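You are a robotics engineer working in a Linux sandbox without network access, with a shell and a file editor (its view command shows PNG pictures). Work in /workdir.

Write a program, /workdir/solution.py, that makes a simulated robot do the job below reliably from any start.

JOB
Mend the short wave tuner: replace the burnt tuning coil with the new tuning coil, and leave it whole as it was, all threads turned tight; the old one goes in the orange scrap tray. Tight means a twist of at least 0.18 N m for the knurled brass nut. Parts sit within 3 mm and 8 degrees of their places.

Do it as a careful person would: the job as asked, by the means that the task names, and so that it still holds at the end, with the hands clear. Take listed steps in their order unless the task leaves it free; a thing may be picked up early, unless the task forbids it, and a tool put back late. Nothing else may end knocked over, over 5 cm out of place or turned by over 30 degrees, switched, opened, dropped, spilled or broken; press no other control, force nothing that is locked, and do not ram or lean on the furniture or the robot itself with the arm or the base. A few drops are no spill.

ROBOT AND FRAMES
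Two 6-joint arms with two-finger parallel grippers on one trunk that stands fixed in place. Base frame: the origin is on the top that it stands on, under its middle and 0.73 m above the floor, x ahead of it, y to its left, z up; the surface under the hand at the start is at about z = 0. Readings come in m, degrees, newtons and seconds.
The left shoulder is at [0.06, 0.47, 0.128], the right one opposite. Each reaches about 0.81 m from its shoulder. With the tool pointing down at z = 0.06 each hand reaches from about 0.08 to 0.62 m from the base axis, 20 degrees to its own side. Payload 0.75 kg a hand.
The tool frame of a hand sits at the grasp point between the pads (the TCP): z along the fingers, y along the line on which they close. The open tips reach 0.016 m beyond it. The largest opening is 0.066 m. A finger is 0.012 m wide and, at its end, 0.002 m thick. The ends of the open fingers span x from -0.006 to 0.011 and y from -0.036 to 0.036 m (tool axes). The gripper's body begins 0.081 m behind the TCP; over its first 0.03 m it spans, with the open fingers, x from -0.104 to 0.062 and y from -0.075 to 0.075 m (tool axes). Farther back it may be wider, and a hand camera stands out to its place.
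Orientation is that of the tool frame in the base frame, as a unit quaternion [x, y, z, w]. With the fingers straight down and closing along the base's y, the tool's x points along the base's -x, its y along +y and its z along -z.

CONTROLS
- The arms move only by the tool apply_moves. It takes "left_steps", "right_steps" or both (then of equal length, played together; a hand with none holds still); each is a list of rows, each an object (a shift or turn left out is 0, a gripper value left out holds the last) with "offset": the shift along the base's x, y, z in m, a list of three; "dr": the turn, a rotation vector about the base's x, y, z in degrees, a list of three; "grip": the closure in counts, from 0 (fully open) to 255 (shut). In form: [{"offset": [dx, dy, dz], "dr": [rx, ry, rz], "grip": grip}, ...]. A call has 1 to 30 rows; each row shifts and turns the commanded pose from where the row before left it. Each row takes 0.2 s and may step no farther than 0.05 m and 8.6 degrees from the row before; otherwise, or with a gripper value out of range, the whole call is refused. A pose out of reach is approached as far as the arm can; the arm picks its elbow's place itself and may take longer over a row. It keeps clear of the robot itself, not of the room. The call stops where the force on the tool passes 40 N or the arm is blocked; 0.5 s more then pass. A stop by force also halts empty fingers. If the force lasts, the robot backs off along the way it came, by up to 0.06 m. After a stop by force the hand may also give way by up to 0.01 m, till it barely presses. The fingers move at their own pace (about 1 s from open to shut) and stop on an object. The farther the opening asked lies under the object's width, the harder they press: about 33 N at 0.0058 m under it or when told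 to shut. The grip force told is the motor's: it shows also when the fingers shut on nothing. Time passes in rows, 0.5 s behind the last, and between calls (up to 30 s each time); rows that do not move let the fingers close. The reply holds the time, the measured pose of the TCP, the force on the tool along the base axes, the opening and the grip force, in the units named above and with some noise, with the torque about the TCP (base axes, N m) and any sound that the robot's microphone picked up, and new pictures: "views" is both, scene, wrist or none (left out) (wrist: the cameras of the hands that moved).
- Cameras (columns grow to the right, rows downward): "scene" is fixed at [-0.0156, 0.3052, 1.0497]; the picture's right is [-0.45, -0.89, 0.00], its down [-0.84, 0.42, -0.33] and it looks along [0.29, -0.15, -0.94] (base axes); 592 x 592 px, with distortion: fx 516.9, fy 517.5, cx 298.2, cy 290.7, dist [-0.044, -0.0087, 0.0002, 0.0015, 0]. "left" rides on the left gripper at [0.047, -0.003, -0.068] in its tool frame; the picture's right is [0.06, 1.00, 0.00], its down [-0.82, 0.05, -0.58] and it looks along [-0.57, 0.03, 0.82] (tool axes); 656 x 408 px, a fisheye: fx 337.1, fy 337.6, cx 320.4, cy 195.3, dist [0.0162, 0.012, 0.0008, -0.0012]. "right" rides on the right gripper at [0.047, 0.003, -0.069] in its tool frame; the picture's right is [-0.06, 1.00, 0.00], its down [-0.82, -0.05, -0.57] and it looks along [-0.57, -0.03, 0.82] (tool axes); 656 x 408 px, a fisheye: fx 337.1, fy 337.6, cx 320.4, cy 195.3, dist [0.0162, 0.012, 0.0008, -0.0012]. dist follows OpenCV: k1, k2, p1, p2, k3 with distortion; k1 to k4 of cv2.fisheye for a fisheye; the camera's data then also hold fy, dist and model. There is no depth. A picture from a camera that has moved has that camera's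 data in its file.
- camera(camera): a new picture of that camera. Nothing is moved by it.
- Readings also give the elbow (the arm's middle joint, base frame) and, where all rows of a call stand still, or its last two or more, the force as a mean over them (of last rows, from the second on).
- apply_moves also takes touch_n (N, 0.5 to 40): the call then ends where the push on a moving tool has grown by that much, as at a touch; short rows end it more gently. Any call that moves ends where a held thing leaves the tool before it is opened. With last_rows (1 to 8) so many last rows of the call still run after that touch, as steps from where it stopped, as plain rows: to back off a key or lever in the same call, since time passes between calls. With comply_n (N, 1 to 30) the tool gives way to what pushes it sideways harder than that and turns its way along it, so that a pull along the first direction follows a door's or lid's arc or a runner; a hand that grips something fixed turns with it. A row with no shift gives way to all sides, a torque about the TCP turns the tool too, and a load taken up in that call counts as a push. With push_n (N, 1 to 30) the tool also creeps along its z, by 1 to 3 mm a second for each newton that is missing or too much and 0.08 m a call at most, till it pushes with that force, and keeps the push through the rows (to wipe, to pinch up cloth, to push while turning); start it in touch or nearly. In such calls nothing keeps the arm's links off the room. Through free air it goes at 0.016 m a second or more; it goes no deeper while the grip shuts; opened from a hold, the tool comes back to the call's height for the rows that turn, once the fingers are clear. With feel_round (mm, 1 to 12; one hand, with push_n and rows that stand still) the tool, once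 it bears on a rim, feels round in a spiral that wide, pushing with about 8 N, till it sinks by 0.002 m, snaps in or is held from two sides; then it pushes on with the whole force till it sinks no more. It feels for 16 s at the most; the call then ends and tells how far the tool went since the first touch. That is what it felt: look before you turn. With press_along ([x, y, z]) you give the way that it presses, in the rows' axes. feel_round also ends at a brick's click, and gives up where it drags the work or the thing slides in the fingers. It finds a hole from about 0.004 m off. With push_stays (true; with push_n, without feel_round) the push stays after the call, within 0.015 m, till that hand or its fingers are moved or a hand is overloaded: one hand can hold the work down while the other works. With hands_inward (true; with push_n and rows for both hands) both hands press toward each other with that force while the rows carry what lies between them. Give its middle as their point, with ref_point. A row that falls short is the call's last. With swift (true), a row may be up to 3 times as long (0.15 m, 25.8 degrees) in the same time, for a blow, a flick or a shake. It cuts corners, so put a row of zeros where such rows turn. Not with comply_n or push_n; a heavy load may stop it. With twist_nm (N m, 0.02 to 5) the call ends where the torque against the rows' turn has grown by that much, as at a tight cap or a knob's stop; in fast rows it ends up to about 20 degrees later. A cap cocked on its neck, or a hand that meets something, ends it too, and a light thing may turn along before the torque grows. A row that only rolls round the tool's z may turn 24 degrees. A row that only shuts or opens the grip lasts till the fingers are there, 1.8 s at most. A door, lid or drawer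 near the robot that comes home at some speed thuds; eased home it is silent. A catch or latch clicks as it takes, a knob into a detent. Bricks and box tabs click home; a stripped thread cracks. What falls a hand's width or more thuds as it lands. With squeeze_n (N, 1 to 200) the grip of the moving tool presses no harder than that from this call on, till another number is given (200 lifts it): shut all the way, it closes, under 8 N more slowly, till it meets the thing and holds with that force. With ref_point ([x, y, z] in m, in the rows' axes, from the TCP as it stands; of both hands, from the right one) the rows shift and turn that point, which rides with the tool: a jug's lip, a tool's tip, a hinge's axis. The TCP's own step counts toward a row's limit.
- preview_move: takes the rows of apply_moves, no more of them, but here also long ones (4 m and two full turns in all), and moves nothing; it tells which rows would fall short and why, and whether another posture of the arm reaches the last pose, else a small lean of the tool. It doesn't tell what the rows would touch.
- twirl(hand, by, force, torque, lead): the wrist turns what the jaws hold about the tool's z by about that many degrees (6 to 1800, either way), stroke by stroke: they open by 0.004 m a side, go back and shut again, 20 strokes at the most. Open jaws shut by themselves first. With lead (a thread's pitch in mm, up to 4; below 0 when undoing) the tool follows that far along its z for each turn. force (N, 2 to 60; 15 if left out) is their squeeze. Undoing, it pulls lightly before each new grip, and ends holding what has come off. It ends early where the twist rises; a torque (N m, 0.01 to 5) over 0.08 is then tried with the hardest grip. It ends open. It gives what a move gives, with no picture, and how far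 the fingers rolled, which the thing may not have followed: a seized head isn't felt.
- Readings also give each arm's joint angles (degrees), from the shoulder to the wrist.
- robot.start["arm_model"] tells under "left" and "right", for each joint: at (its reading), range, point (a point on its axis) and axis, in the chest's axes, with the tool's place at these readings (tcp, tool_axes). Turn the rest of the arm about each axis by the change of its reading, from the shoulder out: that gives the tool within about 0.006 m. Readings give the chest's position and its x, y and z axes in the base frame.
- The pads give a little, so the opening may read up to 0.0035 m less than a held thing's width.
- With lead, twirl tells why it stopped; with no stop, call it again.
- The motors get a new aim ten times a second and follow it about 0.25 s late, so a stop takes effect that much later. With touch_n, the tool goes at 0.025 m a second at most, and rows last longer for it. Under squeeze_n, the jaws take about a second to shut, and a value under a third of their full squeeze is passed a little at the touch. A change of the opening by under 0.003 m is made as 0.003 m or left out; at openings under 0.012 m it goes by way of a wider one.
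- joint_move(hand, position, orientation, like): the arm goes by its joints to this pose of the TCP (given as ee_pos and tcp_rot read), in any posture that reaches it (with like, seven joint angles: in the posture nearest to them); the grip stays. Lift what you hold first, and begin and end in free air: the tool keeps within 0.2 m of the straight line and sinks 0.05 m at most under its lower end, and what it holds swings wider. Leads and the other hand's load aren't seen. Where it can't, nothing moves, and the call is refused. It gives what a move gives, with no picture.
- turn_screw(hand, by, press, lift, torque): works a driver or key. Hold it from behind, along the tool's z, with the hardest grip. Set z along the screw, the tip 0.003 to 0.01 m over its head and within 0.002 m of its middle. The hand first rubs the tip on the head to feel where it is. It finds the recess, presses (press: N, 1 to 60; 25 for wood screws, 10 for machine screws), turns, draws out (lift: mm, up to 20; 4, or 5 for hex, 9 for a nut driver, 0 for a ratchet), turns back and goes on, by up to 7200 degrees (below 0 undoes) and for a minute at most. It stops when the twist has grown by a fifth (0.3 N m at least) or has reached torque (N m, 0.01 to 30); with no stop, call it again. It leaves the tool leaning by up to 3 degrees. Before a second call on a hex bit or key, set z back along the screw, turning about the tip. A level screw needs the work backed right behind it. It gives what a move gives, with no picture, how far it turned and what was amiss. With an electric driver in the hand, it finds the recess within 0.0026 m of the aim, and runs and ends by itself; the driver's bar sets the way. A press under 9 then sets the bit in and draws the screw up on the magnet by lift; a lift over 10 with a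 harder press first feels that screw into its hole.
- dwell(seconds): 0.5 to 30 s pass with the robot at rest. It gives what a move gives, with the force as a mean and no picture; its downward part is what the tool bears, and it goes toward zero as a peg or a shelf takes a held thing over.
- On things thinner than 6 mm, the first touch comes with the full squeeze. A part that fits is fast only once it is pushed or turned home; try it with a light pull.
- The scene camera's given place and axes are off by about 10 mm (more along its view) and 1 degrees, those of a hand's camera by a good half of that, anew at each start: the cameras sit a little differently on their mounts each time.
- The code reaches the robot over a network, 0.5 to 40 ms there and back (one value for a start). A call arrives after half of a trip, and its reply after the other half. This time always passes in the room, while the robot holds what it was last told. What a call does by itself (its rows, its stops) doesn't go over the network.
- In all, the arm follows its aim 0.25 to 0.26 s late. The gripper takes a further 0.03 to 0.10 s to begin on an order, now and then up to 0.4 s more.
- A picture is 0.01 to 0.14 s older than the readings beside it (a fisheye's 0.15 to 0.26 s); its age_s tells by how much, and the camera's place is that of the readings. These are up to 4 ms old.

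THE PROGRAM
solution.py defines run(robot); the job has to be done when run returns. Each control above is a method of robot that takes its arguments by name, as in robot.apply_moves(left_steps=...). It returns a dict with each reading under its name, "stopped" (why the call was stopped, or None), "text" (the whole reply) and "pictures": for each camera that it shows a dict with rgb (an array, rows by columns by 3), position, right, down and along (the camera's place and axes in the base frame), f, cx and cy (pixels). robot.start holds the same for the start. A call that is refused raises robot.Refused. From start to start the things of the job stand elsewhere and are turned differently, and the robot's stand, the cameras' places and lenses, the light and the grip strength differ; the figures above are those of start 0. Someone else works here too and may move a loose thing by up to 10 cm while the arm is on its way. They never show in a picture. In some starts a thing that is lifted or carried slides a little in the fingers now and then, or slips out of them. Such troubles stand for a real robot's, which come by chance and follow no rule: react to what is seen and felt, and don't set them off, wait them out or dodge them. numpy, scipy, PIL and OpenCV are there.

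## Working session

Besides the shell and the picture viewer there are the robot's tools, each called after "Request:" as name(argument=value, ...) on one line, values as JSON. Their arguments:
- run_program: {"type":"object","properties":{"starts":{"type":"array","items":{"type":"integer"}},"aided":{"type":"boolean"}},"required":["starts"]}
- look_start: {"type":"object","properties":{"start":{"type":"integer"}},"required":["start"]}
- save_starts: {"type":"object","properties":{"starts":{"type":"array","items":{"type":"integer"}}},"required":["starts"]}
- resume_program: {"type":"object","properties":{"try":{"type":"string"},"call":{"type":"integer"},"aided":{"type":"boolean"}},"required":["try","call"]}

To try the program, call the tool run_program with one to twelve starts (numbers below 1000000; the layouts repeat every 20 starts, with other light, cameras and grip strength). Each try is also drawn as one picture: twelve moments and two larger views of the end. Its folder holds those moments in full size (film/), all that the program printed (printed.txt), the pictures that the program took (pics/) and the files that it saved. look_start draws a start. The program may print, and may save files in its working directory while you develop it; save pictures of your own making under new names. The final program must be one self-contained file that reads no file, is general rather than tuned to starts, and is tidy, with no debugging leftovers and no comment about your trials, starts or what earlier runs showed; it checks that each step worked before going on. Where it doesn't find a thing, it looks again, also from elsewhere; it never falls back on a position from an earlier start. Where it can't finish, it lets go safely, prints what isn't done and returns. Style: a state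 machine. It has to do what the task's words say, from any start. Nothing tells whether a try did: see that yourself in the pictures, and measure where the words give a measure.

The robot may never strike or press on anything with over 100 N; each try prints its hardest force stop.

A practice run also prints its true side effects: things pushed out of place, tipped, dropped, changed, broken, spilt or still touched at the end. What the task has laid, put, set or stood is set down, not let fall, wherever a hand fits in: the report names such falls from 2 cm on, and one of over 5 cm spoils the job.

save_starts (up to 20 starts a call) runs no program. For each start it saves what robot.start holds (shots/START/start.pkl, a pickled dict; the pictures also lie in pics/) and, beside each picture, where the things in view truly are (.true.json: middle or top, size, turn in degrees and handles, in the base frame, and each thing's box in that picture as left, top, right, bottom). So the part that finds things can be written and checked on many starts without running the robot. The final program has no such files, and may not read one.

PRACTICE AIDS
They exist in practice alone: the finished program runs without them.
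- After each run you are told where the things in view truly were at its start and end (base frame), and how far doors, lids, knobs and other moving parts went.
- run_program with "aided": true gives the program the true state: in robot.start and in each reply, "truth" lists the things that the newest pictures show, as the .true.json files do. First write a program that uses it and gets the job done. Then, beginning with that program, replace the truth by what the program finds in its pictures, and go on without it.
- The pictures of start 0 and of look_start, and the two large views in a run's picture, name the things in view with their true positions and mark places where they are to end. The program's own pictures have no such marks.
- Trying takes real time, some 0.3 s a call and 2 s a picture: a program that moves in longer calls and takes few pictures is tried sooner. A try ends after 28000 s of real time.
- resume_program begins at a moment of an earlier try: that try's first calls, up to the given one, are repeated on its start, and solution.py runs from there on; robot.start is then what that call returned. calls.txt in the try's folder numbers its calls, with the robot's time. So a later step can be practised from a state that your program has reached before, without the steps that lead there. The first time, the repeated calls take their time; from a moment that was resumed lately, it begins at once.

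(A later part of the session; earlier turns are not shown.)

```bash
cd /workdir && python3 - <<'E'
import cv2, numpy as np
d='runs/049_start1034/pics/'
names=['001_left','002_right','007_left','011_left','015_left','020_right']
ims=[cv2.imread(d+n+'.png') for n in names]
for im,n in zip(ims,names): cv2.putText(im,n,(5,20),0,0.6,(0,255,255),2)
cv2.imwrite('/tmp/m1034.png',np.vstack([np.hstack(ims[i:i+2]) for i in (0,2,4)]))
E
cat dev/t_replay.py | head -80
```

```text
"""re-run see/see_hold on saved views, compare with truth (relative to tuner error)"""
from lib import *
import sys,re,time
TRUE={NUT:"knurled brass nut",CAN:"screening can",NEW:"new tuning coil",BURNT:"burnt tuning coil",TRAY:"orange scrap tray",TUNER:"tuner case",STAND:""}
L=[]; _pl=plausible
def plausible(f): L.append(f); return _pl(f)
import lib; lib.plausible=plausible
def err(rec,thing,pose):
    t=[t for t in rec['truth'] or [] if t['name']==TRUE[thing] and 'centre' in t]
    if not t or pose is None: return ''
    t=t[0]; c=pose@(-Z*thing.length/2) if isinstance(thing,Part) else pose@np.array([0,0.04*(thing is TUNER),t['centre'][2]])
    return f"{np.round((c-t['centre'])*1e3,1)} tilt {np.arccos(np.clip(pose.axis[2],-1,1))/DEG:.0f}/{t['tilt']}"
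run=sys.argv[1]; r=Run(run); lo,hi=(int(x) for x in sys.argv[2:4]) if len(sys.argv)>2 else (0,9999)
todo={}
for l in open(f'/workdir/runs/{run}/log.txt'):
    m=re.match(r' *(\d+) +(tuner|hold|see (?:nut|can|new coil|burnt coil|scrap tray))',l)
    if m and lo<=int(m[1])<=hi and int(m[1])>0: todo.setdefault(int(m[1]),[]).append(m[2])
for c,what in todo.items():
    job,v,rec=r.at(c); b=job.bench; b.survey.covariance*=0.02; b.board=np.array([[.2,-.5],[.53,.5]])
    for w in what:
        t0=time.process_time()
        if w=='tuner': b.see_tuner(v); continue
        if w=='hold': p=v.arm.held.part; ok=b.see_hold(v); print(c,'hold',p.name,ok,L[-1].found,round(L[-1].share,2),err(rec,p,load_pose(v.arm)),round(time.process_time()-t0,1))
        else:
            t=PARTS[w[4:]]; p=b.see(v,t); print(c,w,'rod' if t in b.on_rod else '',L[-1].found,round(L[-1].share,2),None if p is None else (err(rec,t,p),round(p.p[2]*1e3,1)),round(time.process_time()-t0,1))
```

View /tmp/m1034.png

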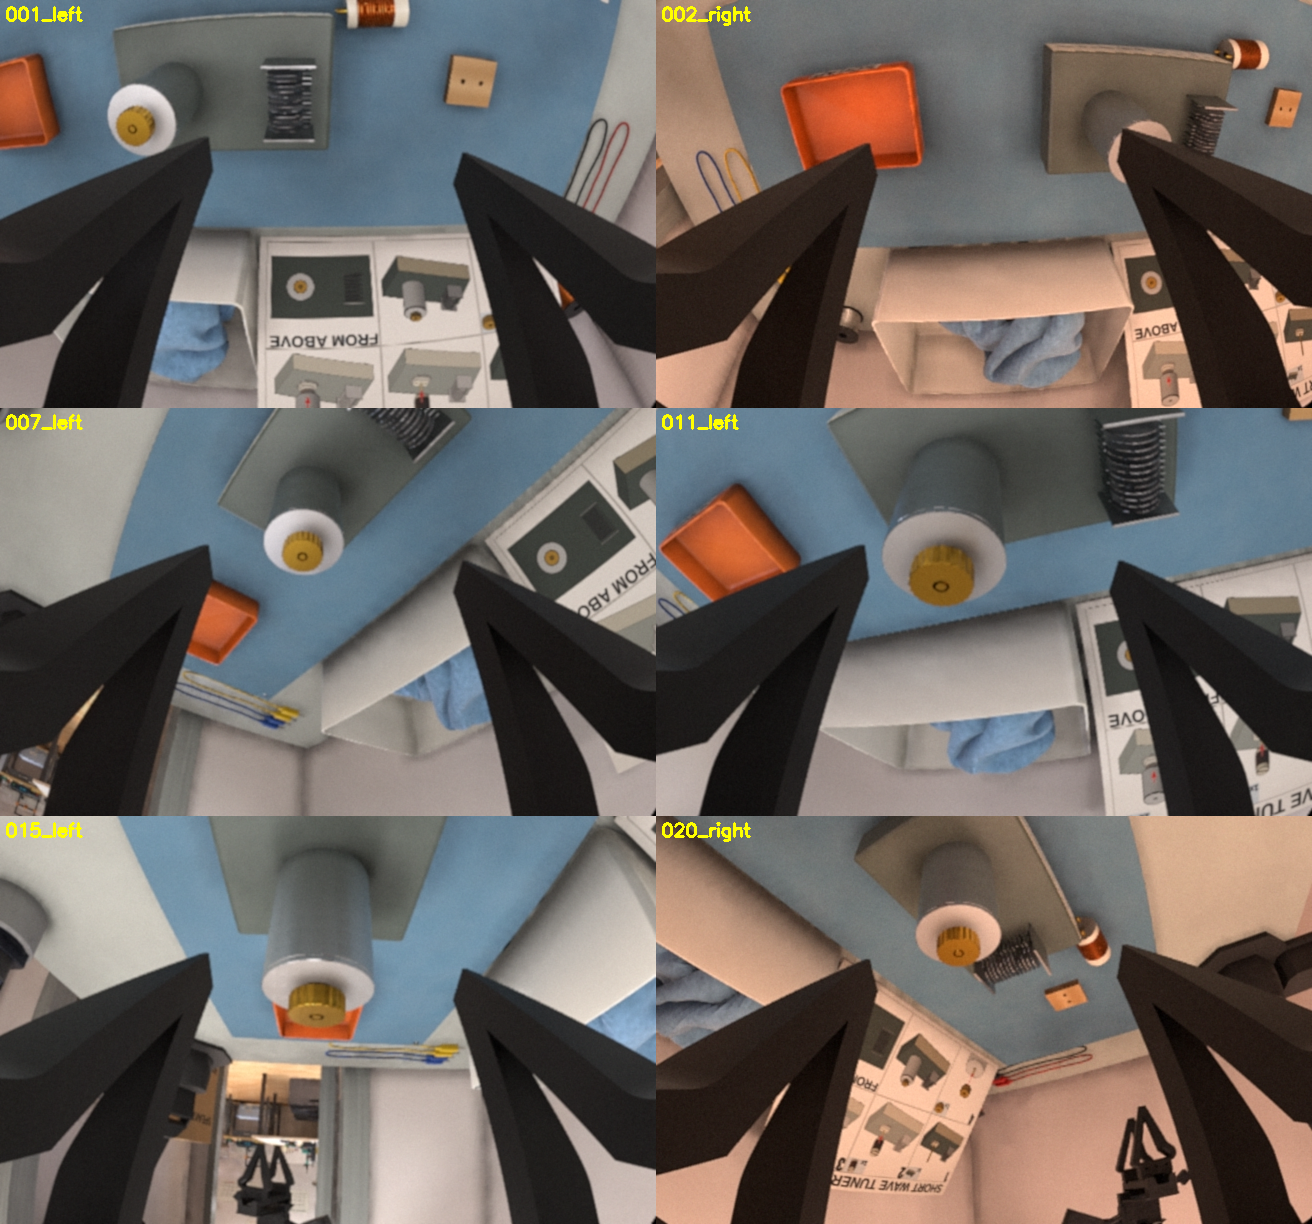

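```bash
cd /workdir && cat dev/p8_hands.py
```

```text
# ---------------------------------------------------------------- handling

Plan = namedtuple("Plan", "arm grasp pose")
# Angles between the tool and a part's axis, the handiest first.
TILTS = np.array([0, 15, 25, 35, -55, 55, -48, 48, -62, 62, 90, -90, 72, -72, 108, -108, 125, -125, 140, -140,
                  180, 155]) * DEG
# Angles by which the top of a lying part may be turned away from the nearer shoulder.
WAYS = np.array([0, 30, -30, 60, -60, 90, -90, 135, -135, 180]) * DEG
# Where the mouth of a bore is tried, round the place at which the rod was seen.
TRIES = [np.zeros(3)] + [radius * level(angle * DEG) for radius, count in ((1.5 * MM, 6), (2.9 * MM, 10))
                         for angle in np.arange(count) * 360 / count]


def spins(pose):
    """The turns of a round part about its own axis at which it can be gripped."""
    angles = np.arange(0, 360, 15) if abs(pose.axis[2]) > 0.7 else (0, 180, 20, -20, 160, -160)
    return [pose @ upright(np.zeros(3), angle * DEG) for angle in angles]


def spun_like(pose, other):
    return Pose(pose.p, swing(other.axis, pose.axis) @ other.R)


def opening(part):
    return min(OPENING, 2 * part.radius + 15 * MM)


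def backed(tool, part):
    """The tool drawn back from a grip until the fingers are clear of the part."""
    return tool + Z * 0.015 * norm(tool.axis[:2]) - tool.axis * (0.026 if part is NUT else 0.045)


class Hands:
    """Looking for things, taking them, carrying them and putting them on the board or the rod."""

    def __init__(self, link):
        self.robot = Robot(link)
        self.bench = Bench(self.robot)
        self.resting = set()
        self.attempt, self.setbacks, self.misses = None, [], []

    # ---- moving and looking

    def gap(self, arm):
        return clearance(arm, [arm.q], hand_spheres(arm), self.bench.solids())

    def nearest_arms(self, point):
        return sorted((arm for arm in self.robot.arms if not arm.held), key=lambda arm: norm(point - arm.shoulder))

    def travel(self, arm, pose, alone=True):
        other = self.robot.other(arm)
        if alone and not other.held:
            self.rest(other)
        self.resting.discard(arm)
        if arm.q[2] < STRETCHED and self.gap(arm) > 0.04:
            self.robot.bend_elbow(arm)
        goal = arm.posture(pose)
        path = goal is not None and route(arm, goal, self.bench.solids(), other)
        if not path:
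            raise NoWay(f"the {arm.name} hand has no free way to where it has to go")
        if not self.robot.follow(arm, path, 0.03 if arm.held else 0.04):
            raise Trouble(f"the {arm.name} hand did not get where it had to go")
        if not arm.knows_aim and self.gap(arm) > 0.04:
            self.robot.reset_aim(arm)

    def rest(self, arm):
        if arm not in self.resting:
            self.travel(arm, pointing([0.28, 0.4 * arm.side, 0.2], -0.3 * arm.side), alone=False)
            self.resting.add(arm)

    def look(self, arm, sure=False):
        """A new view; it also shows how a held part hangs, and with `sure` it has to."""
        view = self.bench.view(self.robot.picture(arm), arm)
        if arm.held and not self.bench.see_hold(view) and sure:
            raise Trouble(f"the {arm.held.part.name} does not hang as it should")
        return view

    def look_at(self, arm, point, away, swung=0.0, lean=0.0):
        """A view of `point`, under the fingertips and `away` from the camera; None if out of reach."""
        spot = Pose(-arm.mount.p - away * (turn(-Y * 19 * DEG) @ Z))
        for more, less in product((0, 12, 24, 36), (1, 0.5)):
            pose = pointing(point, heading(point - arm.shoulder) + swung * less, lean + more * DEG) @ spot
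            if strain_of(arm, [pose], OPENING, self.bench.solids()) < 1:
                try:
                    self.travel(arm, pose)
                except NoWay:
                    continue
                if arm.width < OPENING - 4 * MM:
                    self.robot.grip(arm, OPENING)
                view = self.look(arm)
                self.bench.see_board(view)
                return view
        return None

    def views_of(self, known, away):
        """Views of the place where a thing was, then of all parts of the bench, the nearest first."""
        middle = np.array([0.35, 0, 0]) if known is None else known
        spots = [(x, y + self.bench.tuner.p[1]) for x in (0.22, 0.34, 0.46) for y in (-0.34, -0.09, 0.17, 0.42)]
        spots += product((0.02, 0.11), (-0.27, -0.13, 0.13, 0.27))
        sweep = sorted((np.array([x, y, 0.02]) for x, y in spots), key=lambda point: norm(point - middle))
        near = [] if known is None else [(known, away, 0.0), (known, away + 0.06, 45 * DEG)]
        for point, away, swung in near + [(point, 0.3, 0.0) for point in sweep]:
            for arm in self.nearest_arms(point):
                view = self.look_at(arm, point, away, swung)
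                if view:
                    yield view
                    break

    def find_tuner(self):
        known = self.bench.tuner @ np.array([0, 0.02, 0.08]) if self.bench.survey.knows_tuner else None
        for view in self.views_of(known, 0.22):
            if self.bench.see_tuner(view):
                return view
        raise Trouble("the tuner is nowhere to be seen")

    def calibrate(self):
        """Measures how far the arms' readings are off, from three views of the tuner with each hand."""
        bench = self.bench
        for arm in self.robot.arms:
            for swung, lean, away in ((0, 10, 0.25), (35, 15, 0.17), (-35, 30, 0.17)):
                view = self.look_at(arm, bench.tuner @ np.array([0, 0.01, 0.09]), away, swung * DEG, lean * DEG)
                if view and not bench.see_tuner(view):
                    raise Trouble("the tuner is not where it was")
            if arm not in bench.survey.known_mounts:
                raise Trouble(f"the {arm.name} camera does not show its fingers clearly")

    def find(self, thing, near=None):
        bench = self.bench
        if thing in bench.on_rod and bench.see(self.find_tuner(), thing):
            return
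        pose = bench.pose_of(thing)
        for view in self.views_of(near if pose is None else thing.middle(pose), 0.2):
            bench.refresh(view, without=thing)
            if bench.see(view, thing):
                return self.look_at_end(thing)
        bench.forget(thing)
        raise Trouble(f"the {thing.name} is nowhere to be seen")

    def look_at_end(self, thing):
        """Looks along a can or a nut that lies on its side, whose two ends look alike from above."""
        pose = self.bench.pose_of(thing)
        if thing in (CAN, NUT) and abs(pose.axis[2]) < 0.7:
            middle = thing.middle(pose)
            for arm in self.nearest_arms(middle):
                swung = np.clip(wrap(heading(pose.axis) - heading(middle - arm.shoulder), np.pi), -55 * DEG, 55 * DEG)
                view = self.look_at(arm, middle, 0.18, swung, 24 * DEG)
                if view and self.bench.see(view, thing):
                    return

    # ---- planning

    def rise(self, part, pose):
        """How far a part has to be lifted from `pose` to be free."""
        round_rod = self.bench.is_round_rod(part, pose)
        return max(0.0, ROD_TOP + part.length + 15 * MM - pose.p[2]) if round_rod else 0.045

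    def note_setback(self):
        if self.attempt:
            self.setbacks.append(self.attempt)
        self.attempt = None

    def reluctance(self, tool):
        """Grows once more than one attempt with the tool at about this pose has come to nothing."""
        changes = [tool.change_from(failed) / np.repeat([0.04, 30 * DEG], 3) for failed in self.setbacks]
        return max(0, sum(np.exp(-change @ change) for change in changes) - 1)

    def best_spin(self, arm, part, grasp, poses, lifting=True):
        """The least strain at which the arm can take or leave the part at one of the poses, and that pose.

        The can is kept facing the way it did, unless that is awkward.
        """
        solids, best = self.bench.solids(part), (np.inf, None)
        for rank, pose in enumerate(poses):
            rise = Z * self.rise(part, pose) * lifting
            for spun in spins(pose):
                tool = spun @ grasp
                strain = strain_of(arm, [tool, backed(tool, part), tool + rise], opening(part), solids)
                strain += 4 * abs(tool.R[2, 1]) + rank / len(poses) + self.reluctance(tool)
                if part is CAN and arm.held:
                    strain += min(1, 4 * norm(spun.change_from(load_pose(arm))[3:]))
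                best = min(best, (strain, spun), key=lambda pair: pair[0])
            if best[0] < (rank + 1) / len(poses) + 0.5:
                break
        return best

    def plan(self, part, targets=None):
        """An arm and a grasp that suit the part where it is and at one of the targets; or None.

        Without targets the part is to be turned or pressed where it is, with the tool along its axis.
        """
        pose, best = self.bench.pose_of(part), (np.inf, None)
        beyonds = part.beyonds if pose.axis[2] < 0.7 else part.beyonds[:1]
        for rank, tilt in enumerate([0.0] if targets is None else TILTS):
            for arm, beyond in product(self.robot.arms, beyonds):
                grasp = part.grasp(tilt, beyond)
                strain, spun = self.best_spin(arm, part, grasp, [pose], targets is not None)
                strain += 0.1 * rank + (beyond - beyonds[0]) / (5 * MM)
                if targets is not None and strain < best[0]:
                    strain += self.best_spin(arm, part, grasp, targets)[0]
                best = min(best, (strain, Plan(arm, grasp, spun)), key=lambda pair: pair[0])
            if best[0] < 0.1 * rank + 1:
                break
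        return best[1]

    def standing_room(self, part):
        return [] if part.pins else [part.standing(spot) for spot in self.bench.free_spots(part, PARKING[part])]

    def lying_room(self, part, lean=0.0, ways=WAYS):
        """Lying poses at the free places, first with the top towards a shoulder, whence it is easily stood up."""
        spots = self.bench.free_spots(part, SPARE_ROOM)
        homewards = [heading(min((arm.shoulder - spot for arm in self.robot.arms), key=norm)) for spot in spots]
        return [part.lying(spot, home + way, lean) for way in ways for spot, home in zip(spots, homewards)]

    def inverted_room(self, part):
        return [Pose(spot, turn(Y * np.pi)) for spot in self.bench.free_spots(part, SPARE_ROOM)]

    @property
    def rooms(self):
        return self.standing_room, partial(self.lying_room, ways=WAYS[:-3]), self.lying_room, self.inverted_room

    # ---- taking and leaving

    def sight(self, arm, part, expected):
        """A close view of a part that should be at `expected`, and the pose that it shows.

        A loose part that fails to show twice was perhaps never there, and has to be sought anew.
        """
        view = self.look(arm)
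        located = part in self.bench.on_rod and self.bench.see_tuner(view)
        pose = self.bench.see(view, part) or (self.bench.pose_of(part) if located else None)
        if pose is None and part not in self.bench.on_rod:
            self.misses.append(part)
            if self.misses.count(part) % 2 == 0:
                self.bench.forget(part)
        if pose is None or norm(pose.p - expected.p) > 10 * MM or pose.axis @ expected.axis < np.cos(12 * DEG):
            raise Trouble(f"the {part.name} is not where it was")
        return view, spun_like(Pose(pose.p) if part in self.bench.on_rod else pose, expected)

    def take(self, part, plan, alone=True):
        """Grips the part as planned; returns the last view of it from before."""
        if plan is None:
            raise Trouble(f"no hand can take the {part.name} where it is")
        robot, arm, self.attempt = self.robot, plan.arm, plan.pose @ plan.grasp
        self.travel(arm, backed(self.attempt, part), alone)
        if abs(arm.width - opening(part)) > 3 * MM:
            robot.grip(arm, opening(part))
        view, pose = self.sight(arm, part, plan.pose)
        robot.go(arm, pose @ plan.grasp + Z * 2 * MM, 0.012)
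        self.close_on(arm, part, pose, plan.grasp)
        return view, pose

    def close_on(self, arm, part, pose, grasp):
        self.robot.settle(arm, pose @ grasp, across=0.8 * MM, height=1.2 * MM, angle=1.5 * DEG)
        if norm(arm.tool.p - pose @ grasp.p) > 3.5 * MM:
            raise Trouble(f"the fingers do not get round the {part.name}")
        self.robot.grip(arm, 0, part.squeeze)
        if not arm.spans(part):
            raise Trouble(f"the fingers missed the {part.name}")
        arm.held = Hold(part, grasp + Z * (pose.inv() @ arm.tool.p - grasp.p)[2])
        if part in self.bench.on_rod:
            self.bench.survey.loosen(1 * MM, 0.5 * DEG)
        self.bench.forget(part)

    def lift(self, arm):
        start = arm.tool
        rise = self.rise(arm.held.part, load_pose(arm))
        for _ in range(3):
            if rise < 7 * MM or self.robot.feel(arm, start.p[2] + 7 * MM - arm.tool.p[2]):
                break
            self.robot.exert(arm, np.zeros(3), rows=2)
        else:
            raise Trouble(f"the {arm.held.part.name} does not come free")
        self.robot.go(arm, start + Z * rise, 0.012, free=False)
        return self.look(arm)

    def release(self, arm):
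        part, pose = arm.held.part, load_pose(arm)
        self.robot.exert(arm, np.zeros(3), rows=2)
        self.robot.grip(arm, opening(part))
        arm.held, self.attempt = None, None
        self.bench.note(part, pose)
        if part in self.bench.on_rod:
            self.bench.survey.loosen(1 * MM, 0.5 * DEG)

    def let_go(self, arm):
        part = arm.held.part
        self.release(arm)
        self.robot.go(arm, backed(arm.tool, part), 0.015, free=False)

    def spin_for(self, arm, targets):
        part, grasp = arm.held
        for spare in (0, 5 * MM):
            _, pose = self.best_spin(arm, part, grasp, [target + Z * spare for target in targets])
            if pose is not None:
                self.attempt = pose @ grasp
                return pose - Z * spare
        raise Trouble(f"the {arm.name} hand cannot put the {part.name} down as it holds it")

    def lower(self, arm, pose):
        """Lowers the held part until it rests at about `pose`; tells how much higher it stays."""
        if load_pose(arm).p[2] > pose.p[2] + 6 * MM:
            self.robot.go(arm, pose @ arm.held.grasp + Z * 4 * MM, 0.01, free=False)
        self.robot.feel(arm, min(pose.p[2] - load_pose(arm).p[2], 0) - 6 * MM)
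        return load_pose(arm).p[2] - pose.p[2]

    def set_down(self, arm, targets):
        """Sets the held part down at one of the poses that `targets()` gives, looking once more from above."""
        for _ in range(4):
            pose = self.spin_for(arm, targets())
            self.travel(arm, pose @ arm.held.grasp + Z * 0.045)
            self.bench.refresh(self.look(arm))
            target = min(targets(), key=lambda target: norm(target.p - pose.p), default=None)
            if target and norm(target.p - pose.p) < 8 * MM and (load_pose(arm).axis @ pose.axis) > np.cos(8 * DEG):
                if self.lower(arm, spun_like(target, pose)) > 12 * MM:
                    raise Trouble(f"something is in the way of the {arm.held.part.name}")
                return self.let_go(arm)
        raise Trouble(f"the place for the {arm.held.part.name} does not stay put")

    def park(self, arm):
        """Sets the held part down at a free place, if need be on its rim."""
        part, grasp = arm.held
        for room in [*self.rooms, *(partial(self.lying_room, lean=lean * DEG) for lean in (25, -25, 50, -50))]:
            if self.best_spin(arm, part, grasp, [pose + Z * 5 * MM for pose in room(part)])[1]:
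                return self.set_down(arm, lambda: room(part))
        raise Trouble(f"there is no place for the {part.name} as it is held")

    def put_aside(self, part):
        """Brings a part to a free place, as near upright as one grip can.

        Where a loose part lay counts as a setback, so that it is not put back there again and again.
        """
        loose = part not in self.bench.on_rod
        plan = next(filter(None, (self.plan(part, room(part)) for room in self.rooms)), None)
        self.take(part, plan)
        self.lift(plan.arm)
        self.park(plan.arm)
        if loose:
            self.setbacks.append(plan.pose @ plan.grasp)

    def look_past_load(self, arm, tool, view):
        """Sights the rod from as near the pose `tool` as the held part and the fingers allow, if they do."""
        tuner, solids, missed = self.bench.tuner, self.bench.solids(), []
        case = TUNER.outline(tuner.inv() @ (tool @ arm.mount.p))
        marks = [Z * ROD_TOP, Z * (ROD_TOP - 10 * MM), *(edges.points for edges in case)]
        marks = tuner @ (np.vstack(marks) + ring(6 * MM, 0, None, 6).points[:, None])
        for shift in sorted(grid(X * 0.012, Y * 0.012, 9), key=norm):
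            shown = view.shows(view.project(view.tool @ (tool + shift).inv() @ marks)).all(0)
            promising = shown[:2].all() and shown.sum() > 22 and all(norm(shift - old) > 0.02 for old in missed)
            if promising and len(missed) < 3 and strain_of(arm, [tool + shift], arm.width, solids) < np.inf:
                self.travel(arm, tool + shift)
                if self.bench.see_tuner(self.look(arm, sure=True)):
                    return
                missed.append(shift)
        if missed:
            raise Trouble("the tuner is not where it was")
        self.travel(arm, tool)

    def slip_on(self, arm, view):
        """Lowers the held part over the rod as far as it goes by itself."""
        robot, bench, part = self.robot, self.bench, arm.held.part
        spun = self.spin_for(arm, [bench.tuner + Z * part.loose])
        above = Z * self.rise(part, spun)
        self.look_past_load(arm, spun @ arm.held.grasp + above, view)
        if norm((bench.tuner.p - spun.p)[:2]) > 15 * MM:
            raise Trouble("the tuner has moved")
        loose = Pose(bench.tuner.p + Z * part.loose, spun.R)
        robot.go(arm, loose @ arm.held.grasp + above, 0.012)
        entry = loose + Z * (ROD_TOP + part.mouth - part.loose)
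        for count, offset in enumerate(TRIES):
            if count % 3 == 0:
                robot.go(arm, entry @ arm.held.grasp + offset + Z * 4 * MM, 0.012, free=False)
                self.look(arm, sure=True)
            goal, mouth = entry @ arm.held.grasp + offset, arm.held.grasp.inv() @ (-Z * part.mouth)
            robot.go(arm, goal + Z * 2.5 * MM, 0.006, free=False)
            robot.settle(arm, goal + Z * 2.5 * MM, across=0.35 * MM, height=1.3 * MM, angle=0.8 * DEG, point=mouth)
            robot.feel(arm, ROD_TOP - 5 * MM - (arm.tool @ mouth)[2], mouth)
            if (arm.tool @ mouth)[2] < ROD_TOP - 3 * MM:
                self.look(arm)
                return self.lower(arm, loose + offset / 2)
        raise Trouble(f"the {part.name} does not go over the rod")
```

```bash
cd /workdir && cat dev/p9_job.py
```

```text
# ---------------------------------------------------------------- the job

STROKE_END = 145 * DEG
HOLD_SPOT, FINGERTIP = np.array([0, -0.039, DECK]), np.array([0.004, 0, 0.017])
# The new coil's top comes below this height only with its pins in their holes.
PINS_IN = NEW.home + 4.5 * MM
# Twists on the nut beyond the wrist's own friction, in N m: aimed at, and accepted if the pads slip first.
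AIMED_TWIST, LEAST_TWIST = 0.28, 0.23
SEAT_STIFFNESS = 0.03 / DEG


class Job(Hands):
    """The state machine: each state looks, acts and returns the next state."""

    def __init__(self, link):
        super().__init__(link)
        self.plugged = BURNT
        self.turns = 0.0
        self.twists = []
        self.troubles, self.interrupted, self.dropped_at = 0, None, None

    def run(self):
        state, in_a_row = self.survey, 0
        for _ in range(150):
            try:
                state, in_a_row = state(), 0
            except Exception as trouble:
                print(f"Trouble in {state.__doc__}: {trouble}")
                self.troubles, in_a_row = self.troubles + 1, in_a_row + 1
                self.note_setback()
                if state != self.recover:
                    self.interrupted = state
                state = self.recover
            if state is None:
                return print("The tuner is mended.")
            if self.troubles > 20 or in_a_row > 4:
                break
        self.give_up(self.interrupted if state == self.recover else state)

    def give_up(self, state):
        for arm in self.robot.arms:
            for action in (self.free_hand, self.put_down_here, self.rest):
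                try:
                    action(arm)
                except Exception as trouble:
                    print(f"Trouble in leaving off: {trouble}")
        print(f"Not done: {state.__doc__}, and the steps after it.")

    def put_down_here(self, arm):
        """Lowers what the hand holds, as it hangs, on to whatever is below."""
        if arm.held:
            for _ in range(8):
                self.robot.go(arm, arm.tool - Z * max(0, self.gap(arm) - 8 * MM), 0.012)
            self.robot.feel(arm, -0.02)
            self.let_go(arm)

    def free_hand(self, arm):
        """Puts down what the hand still holds, and draws it back from whatever it is near."""
        robot, bench = self.robot, self.bench
        if arm.held and not arm.spans(arm.held.part):
            self.dropped_at, arm.held = arm.tool.p * [1, 1, 0] + Z * 0.03, None
        if arm.held:
            part, pose = arm.held.part, load_pose(arm)
            if bench.is_on_rod(pose) and pose.p[2] < ROD_TOP + part.mouth - 3 * MM:
                self.lower(arm, Pose([*pose.p[:2], min(pose.p[2], part.loose)], pose.R))
                self.let_go(arm)
            else:
                if self.gap(arm) < 12 * MM:
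                    self.lift(arm)
                self.park(arm)
        elif self.gap(arm) < 12 * MM:
            if arm.width > 3 * MM:
                robot.grip(arm, arm.width + 12 * MM)
            robot.go(arm, backed(arm.tool, CAN), 0.015, free=False)

    def recover(self):
        """getting the hands free and finding what is lost"""
        self.bench.survey.loosen()
        self.resting.clear()
        for arm in sorted(self.robot.arms, key=lambda arm: not arm.held):
            self.free_hand(arm)
        if self.interrupted == self.survey:
            self.bench.survey.start_over()
            return self.survey
        for part in (CAN, NUT, BURNT, NEW):
            if self.bench.pose_of(part) is None:
                self.find(part, self.dropped_at)
        if self.troubles % 6 == 0:
            self.find_tuner()
            self.bench.survey.start_over()
            self.calibrate()
        return self.interrupted

    def survey(self):
        """finding the tuner, the tray and the new coil"""
        bench = self.bench
        for arm in self.robot.arms:
            view = self.look(arm)
            bench.see_board(view)
            bench.see_tuner(view)
        if not bench.survey.knows_tuner:
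            self.find_tuner()
        bench.board[:] = [[np.inf], [-np.inf]]
        self.calibrate()
        for thing, side in ((TRAY, -0.24), (NEW, 0.26)):
            for view in self.views_of(bench.tuner @ (Y * side), 0.27):
                bench.see(view, STAND)
                if bench.see(view, thing):
                    break
            else:
                raise Trouble(f"the {thing.name} is nowhere to be seen")
        return self.take_off_nut

    def grip_nut(self):
        plan = self.plan(NUT)
        self.take(NUT, plan)
        return plan.arm

    def regrip_nut(self, arm, way):
        """Lets go of the nut, rolls back to where a stroke in direction `way` begins, and grips again.

        The fingertips must not drag on the can: they are raised after pressing down, and
        the hand grips anew if it sinks as it closes.
        """
        robot, grasp = self.robot, NUT.grasp(0.0, NUT.beyonds[0])
        for _ in range(3):
            place = load_pose(arm).p
            self.release(arm)
            if way > 0:
                robot.go(arm, arm.tool + Z * 9 * MM, 0.006, free=False)
            robot.roll(arm, -way * STROKE_END - arm.rolled)
            _, nut = self.sight(arm, NUT, Pose(place, (arm.tool @ grasp.inv()).R))
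            self.close_on(arm, NUT, nut, grasp)
            if arm.held.grasp.p[2] > grasp.p[2] - 1.6 * MM:
                break
        return nut.p[2]

    def take_off_nut(self):
        """taking off the nut"""
        robot = self.robot
        self.find(NUT)
        if self.bench.is_parked(NUT):
            return self.take_off_can
        if NUT not in self.bench.on_rod:
            self.put_aside(NUT)
            return self.take_off_nut
        arm = self.grip_nut()
        for _ in range(14):
            height = self.regrip_nut(arm, -1)
            robot.roll(arm, -STROKE_END - arm.rolled, 14 * DEG)
            if height > NUT.loose - 2.5 * MM and robot.feel(arm, 5 * MM):
                self.lift(arm)
                self.park(arm)
                return self.take_off_nut
        raise Trouble("the nut does not come off")

    def take_off_can(self):
        """taking off the can"""
        self.find(CAN)
        if self.bench.is_parked(CAN):
            return self.unplug_burnt_coil
        self.put_aside(CAN)
        return self.take_off_can

    def plan_unplugging(self):
        """A hand and its pose for holding the tuner down, and a plan for the other hand to pull."""
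        bench, best = self.bench, (np.inf, None)
        spot, coil = bench.tuner @ HOLD_SPOT, bench.pose_of(BURNT)
        for holder in self.robot.arms:
            puller, holds, pulls = self.robot.other(holder), [], []
            for swung, lean, roll in product((-30, -15, 0, 15, 30), (35, 45), (-160, 0, 160)):
                pose = (pointing(spot, heading(spot - holder.shoulder) + swung * DEG, lean * DEG)
                        @ Pose(R=turn(Z * roll * DEG)) @ Pose(-FINGERTIP))
                strain = strain_of(holder, [pose + Z * 5 * MM, backed(pose, BURNT)], 0, bench.solids())
                if strain < np.inf:
                    holds.append((strain + (lean - 35) / 20, pose, hand_cloud(holder, [pose], 0)))
            for tilt, spun in product((20, 28, 36), spins(coil)):
                grasp = BURNT.grasp(tilt * DEG, BURNT.beyonds[0])
                tools = [spun @ grasp, backed(spun @ grasp, BURNT), spun @ grasp + Z * 0.045]
                strain = strain_of(puller, tools, opening(BURNT), bench.solids(BURNT))
                if strain < np.inf:
                    swept = hand_cloud(puller, tools, opening(BURNT))
                    pulls.append((strain + tilt / 40, Plan(puller, grasp, spun), swept))
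            for hold, pull in product(holds, pulls):
                gap = cloud_gap(hold[2], pull[2])
                strain = hold[0] + pull[0] + (max(0, 30 * MM - gap) / (10 * MM)) ** 2 if gap > 8 * MM else np.inf
                best = min(best, (strain, (holder, hold[1], pull[1])), key=lambda pair: pair[0])
        if best[1] is None:
            raise Trouble("the two hands have no room at the tuner")
        return best[1]

    def hold_tuner_down(self, arm, pose):
        robot = self.robot
        self.travel(arm, backed(pose, BURNT))
        robot.grip(arm, 0, 30)
        robot.go(arm, pose + Z * 5 * MM, 0.012)
        robot.settle(arm, pose + Z * 4 * MM, across=1.5 * MM, height=2.5 * MM, angle=1.5 * DEG)
        if robot.feel(arm, -12 * MM, FINGERTIP) or not robot.exert(arm, -Z * 21, FINGERTIP, rows=8):
            raise Trouble("the hand does not come to rest on the tuner")
        self.bench.survey.loosen(1 * MM, 0.5 * DEG)

    def unplug_burnt_coil(self):
        """pulling the burnt coil out of its socket"""
        robot = self.robot
        if self.plugged is not BURNT:
            return self.scrap_burnt_coil
        self.find(BURNT)
        holder, pose, plan = self.plan_unplugging()
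        self.hold_tuner_down(holder, pose)
        self.take(BURNT, plan, alone=False)
        arm, start, holding = plan.arm, plan.arm.tool, holder.tool
        inward = unit((arm.shoulder - start.p) * [1, 1, 0])
        for force in range(4, 42, 2):
            pulled = robot.exert(arm, force * (Z + 0.15 * inward), rows=2)
            tuner_rise = max(0, holder.tool.p[2] - holding.p[2])
            if "pop" in robot.heard or arm.tool.p[2] - start.p[2] > 5 * MM + 3 * tuner_rise:
                self.plugged = None
            if self.plugged is None or not pulled or tuner_rise > 3 * MM:
                break
        if arm.tool.p[2] > start.p[2] + 14 * MM:
            robot.go(arm, start + Z * 10 * MM, 0.006, free=False)
        self.let_go(arm)
        robot.go(holder, backed(holder.tool, BURNT), 0.01, free=False)
        self.bench.survey.loosen()
        if self.plugged:
            raise Trouble("the burnt coil does not come out")
        return self.scrap_burnt_coil

    def scrap_places(self):
        tray = self.bench.places[TRAY]
        return [BURNT.lying(tray.p * [1, 1, 0] + Z * TRAY_FLOOR, heading(tray.R[:, 1]) + way * DEG)
                for way in (0, 180, 25, -25, 155, 205, 60, -60, 120, 240)]

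    def scrap_burnt_coil(self):
        """putting the burnt coil in the scrap tray"""
        self.find(BURNT)
        if self.bench.is_in_tray(BURNT):
            return self.lay_on_new_coil
        self.find(TRAY)
        plan = self.plan(BURNT, self.scrap_places())
        if plan is None:
            self.put_aside(BURNT)
        else:
            self.take(BURNT, plan)
            self.lift(plan.arm)
            self.set_down(plan.arm, self.scrap_places)
        return self.scrap_burnt_coil

    def lay_on(self, part):
        """Tells whether a part is well down on the rod; if not, brings it there or to a handier place."""
        self.find(part)
        if self.bench.on_rod.get(part, np.inf) < part.loose + 2.8 * MM:
            return True
        plan = self.plan(part, [self.bench.tuner + Z * part.loose])
        if plan is None:
            self.put_aside(part)
        else:
            self.take(part, plan)
            self.slip_on(plan.arm, self.lift(plan.arm))
            self.let_go(plan.arm)
        return False

    def lay_on_new_coil(self):
        """putting the new coil on the rod"""
        return self.plug_new_coil if self.lay_on(NEW) else self.lay_on_new_coil

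    def align_pins(self, arm, view, coil):
        """Turns the held coil until the stripe over its pins runs along the tuner, as the socket does."""
        for _ in range(4):
            stripe = stripe_heading(view, coil)
            if stripe is None:
                raise Trouble("the coil's stripe is not to be seen")
            miss = wrap(stripe - heading(self.bench.tuner.R[:, 1]), np.pi)
            if abs(miss) < 2 * DEG:
                return
            self.robot.roll(arm, miss, 10 * DEG)
            view, coil = self.look(arm), load_pose(arm)
            view.uncover()

    def push_till_snap(self, arm, most, point=np.zeros(3)):
        """Pushes down with up to `most` newtons at the tool's `point`, unless it slides; tells if the pins snap in."""
        lowest = arm.tool.p[2] - 3 * MM
        for force in range(8, most + 1, 2):
            pushed = self.robot.exert(arm, -Z * force, point, rows=2)
            if not pushed or "snap" in self.robot.heard or arm.tool.p[2] < lowest:
                break
        return "snap" in self.robot.heard

    def press_on_coil(self, arm):
        """Presses on the coil's top, with a fingertip on either side of the rod; tells whether the pins snapped in."""
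        robot = self.robot
        pose = Pose(self.bench.tuner.p + Z * NEW.home, swing(arm.tool.axis, -Z) @ arm.tool.R) @ Pose(-FINGERTIP)
        robot.grip(arm, 18 * MM)
        robot.go(arm, pose + Z * 8 * MM, 0.012)
        robot.settle(arm, pose + Z * 7 * MM, across=1 * MM, height=2 * MM, angle=1.5 * DEG, point=FINGERTIP)
        touches = not robot.feel(arm, -14 * MM, FINGERTIP)
        snapped = touches and (arm.tool @ FINGERTIP)[2] < PINS_IN and self.push_till_snap(arm, 46, FINGERTIP)
        robot.go(arm, backed(pose, NEW), 0.015, free=False)
        return snapped

    def plug_new_coil(self):
        """pressing the new coil into its socket"""
        robot = self.robot
        if self.plugged is NEW:
            return self.put_on_can
        if not self.lay_on(NEW):
            return self.plug_new_coil
        plan = self.plan(NEW)
        view, coil = self.take(NEW, plan)
        arm = plan.arm
        self.align_pins(arm, view, coil)
        for wiggle in np.array([0, 3, -6, 9, -12, 16, -20]) * DEG:
            robot.roll(arm, wiggle, 3 * DEG)
            robot.feel(arm, -12 * MM)
            if load_pose(arm).p[2] < PINS_IN:
                break
        else:
            raise Trouble("the coil's pins do not find their holes")
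        if self.push_till_snap(arm, 32) or not robot.feel(arm, 4 * MM):
            self.plugged = NEW
        else:
            robot.feel(arm, -6 * MM)
        self.let_go(arm)
        if self.plugged is not NEW and not self.press_on_coil(arm):
            raise Trouble("the new coil does not hold in its socket")
        self.plugged = NEW
        return self.put_on_can

    def put_on_can(self):
        """putting the can back"""
        return self.lay_on_nut if self.lay_on(CAN) else self.put_on_can

    def lay_on_nut(self):
        """putting the nut on the rod"""
        self.turns = 0.0
        return self.tighten_nut if self.lay_on(NUT) else self.lay_on_nut

    def screw_on(self, arm, seated):
        """One stroke, in steps that shrink as the twist grows; returns the twist that the nut took twice in a row."""
        robot, begun, place = self.robot, arm.rolled, arm.tool.p
        robot.exert(arm, -Z * 1)
        step, loaded, twist, taken = 2 * DEG, 0.0, 0.0, 0.0
        while (arm.rolled < STROKE_END and taken < AIMED_TWIST and loaded < 16 * DEG
               and norm((arm.tool.p - place)[:2]) < 5 * MM):
            robot.roll(arm, step)
            self.twists.append(arm.twist)
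            before, twist = twist, arm.twist - min(np.median(self.twists), 0.13)
            taken, loaded = max(taken, min(before, twist)), loaded + step * (twist > LEAST_TWIST)
            step = np.clip((AIMED_TWIST + 0.03 - twist) / SEAT_STIFFNESS, 1 * DEG, (4 if seated or loaded else 9) * DEG)
        self.turns += (arm.rolled - begun) / (2 * np.pi)
        return taken

    def tighten_nut(self):
        """screwing the nut tight"""
        if NUT not in self.bench.on_rod:
            return self.lay_on_nut
        arm, twist = self.grip_nut(), 0.0
        for _ in range(16):
            self.regrip_nut(arm, 1)
            before, twist = twist, self.screw_on(arm, twist > LEAST_TWIST)
            if min(before, twist) > LEAST_TWIST:
                print(f"After {self.turns:.1f} turns the nut took {before:.2f} N m, and {twist:.2f} in a new grip.")
                self.let_go(arm)
                return self.check_work
        self.lift(arm)
        raise Trouble("the nut does not get tight")

    def check_work(self):
        """checking the work"""
        bench = self.bench
        self.find(NUT)
        if not bench.is_home(NUT, 3 * MM if self.turns > 4.5 else 1.7 * MM):
            return self.take_off_nut
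        for arm in self.robot.arms:
            self.rest(arm)
        return None


def run(robot):
    Job(robot).run()
```

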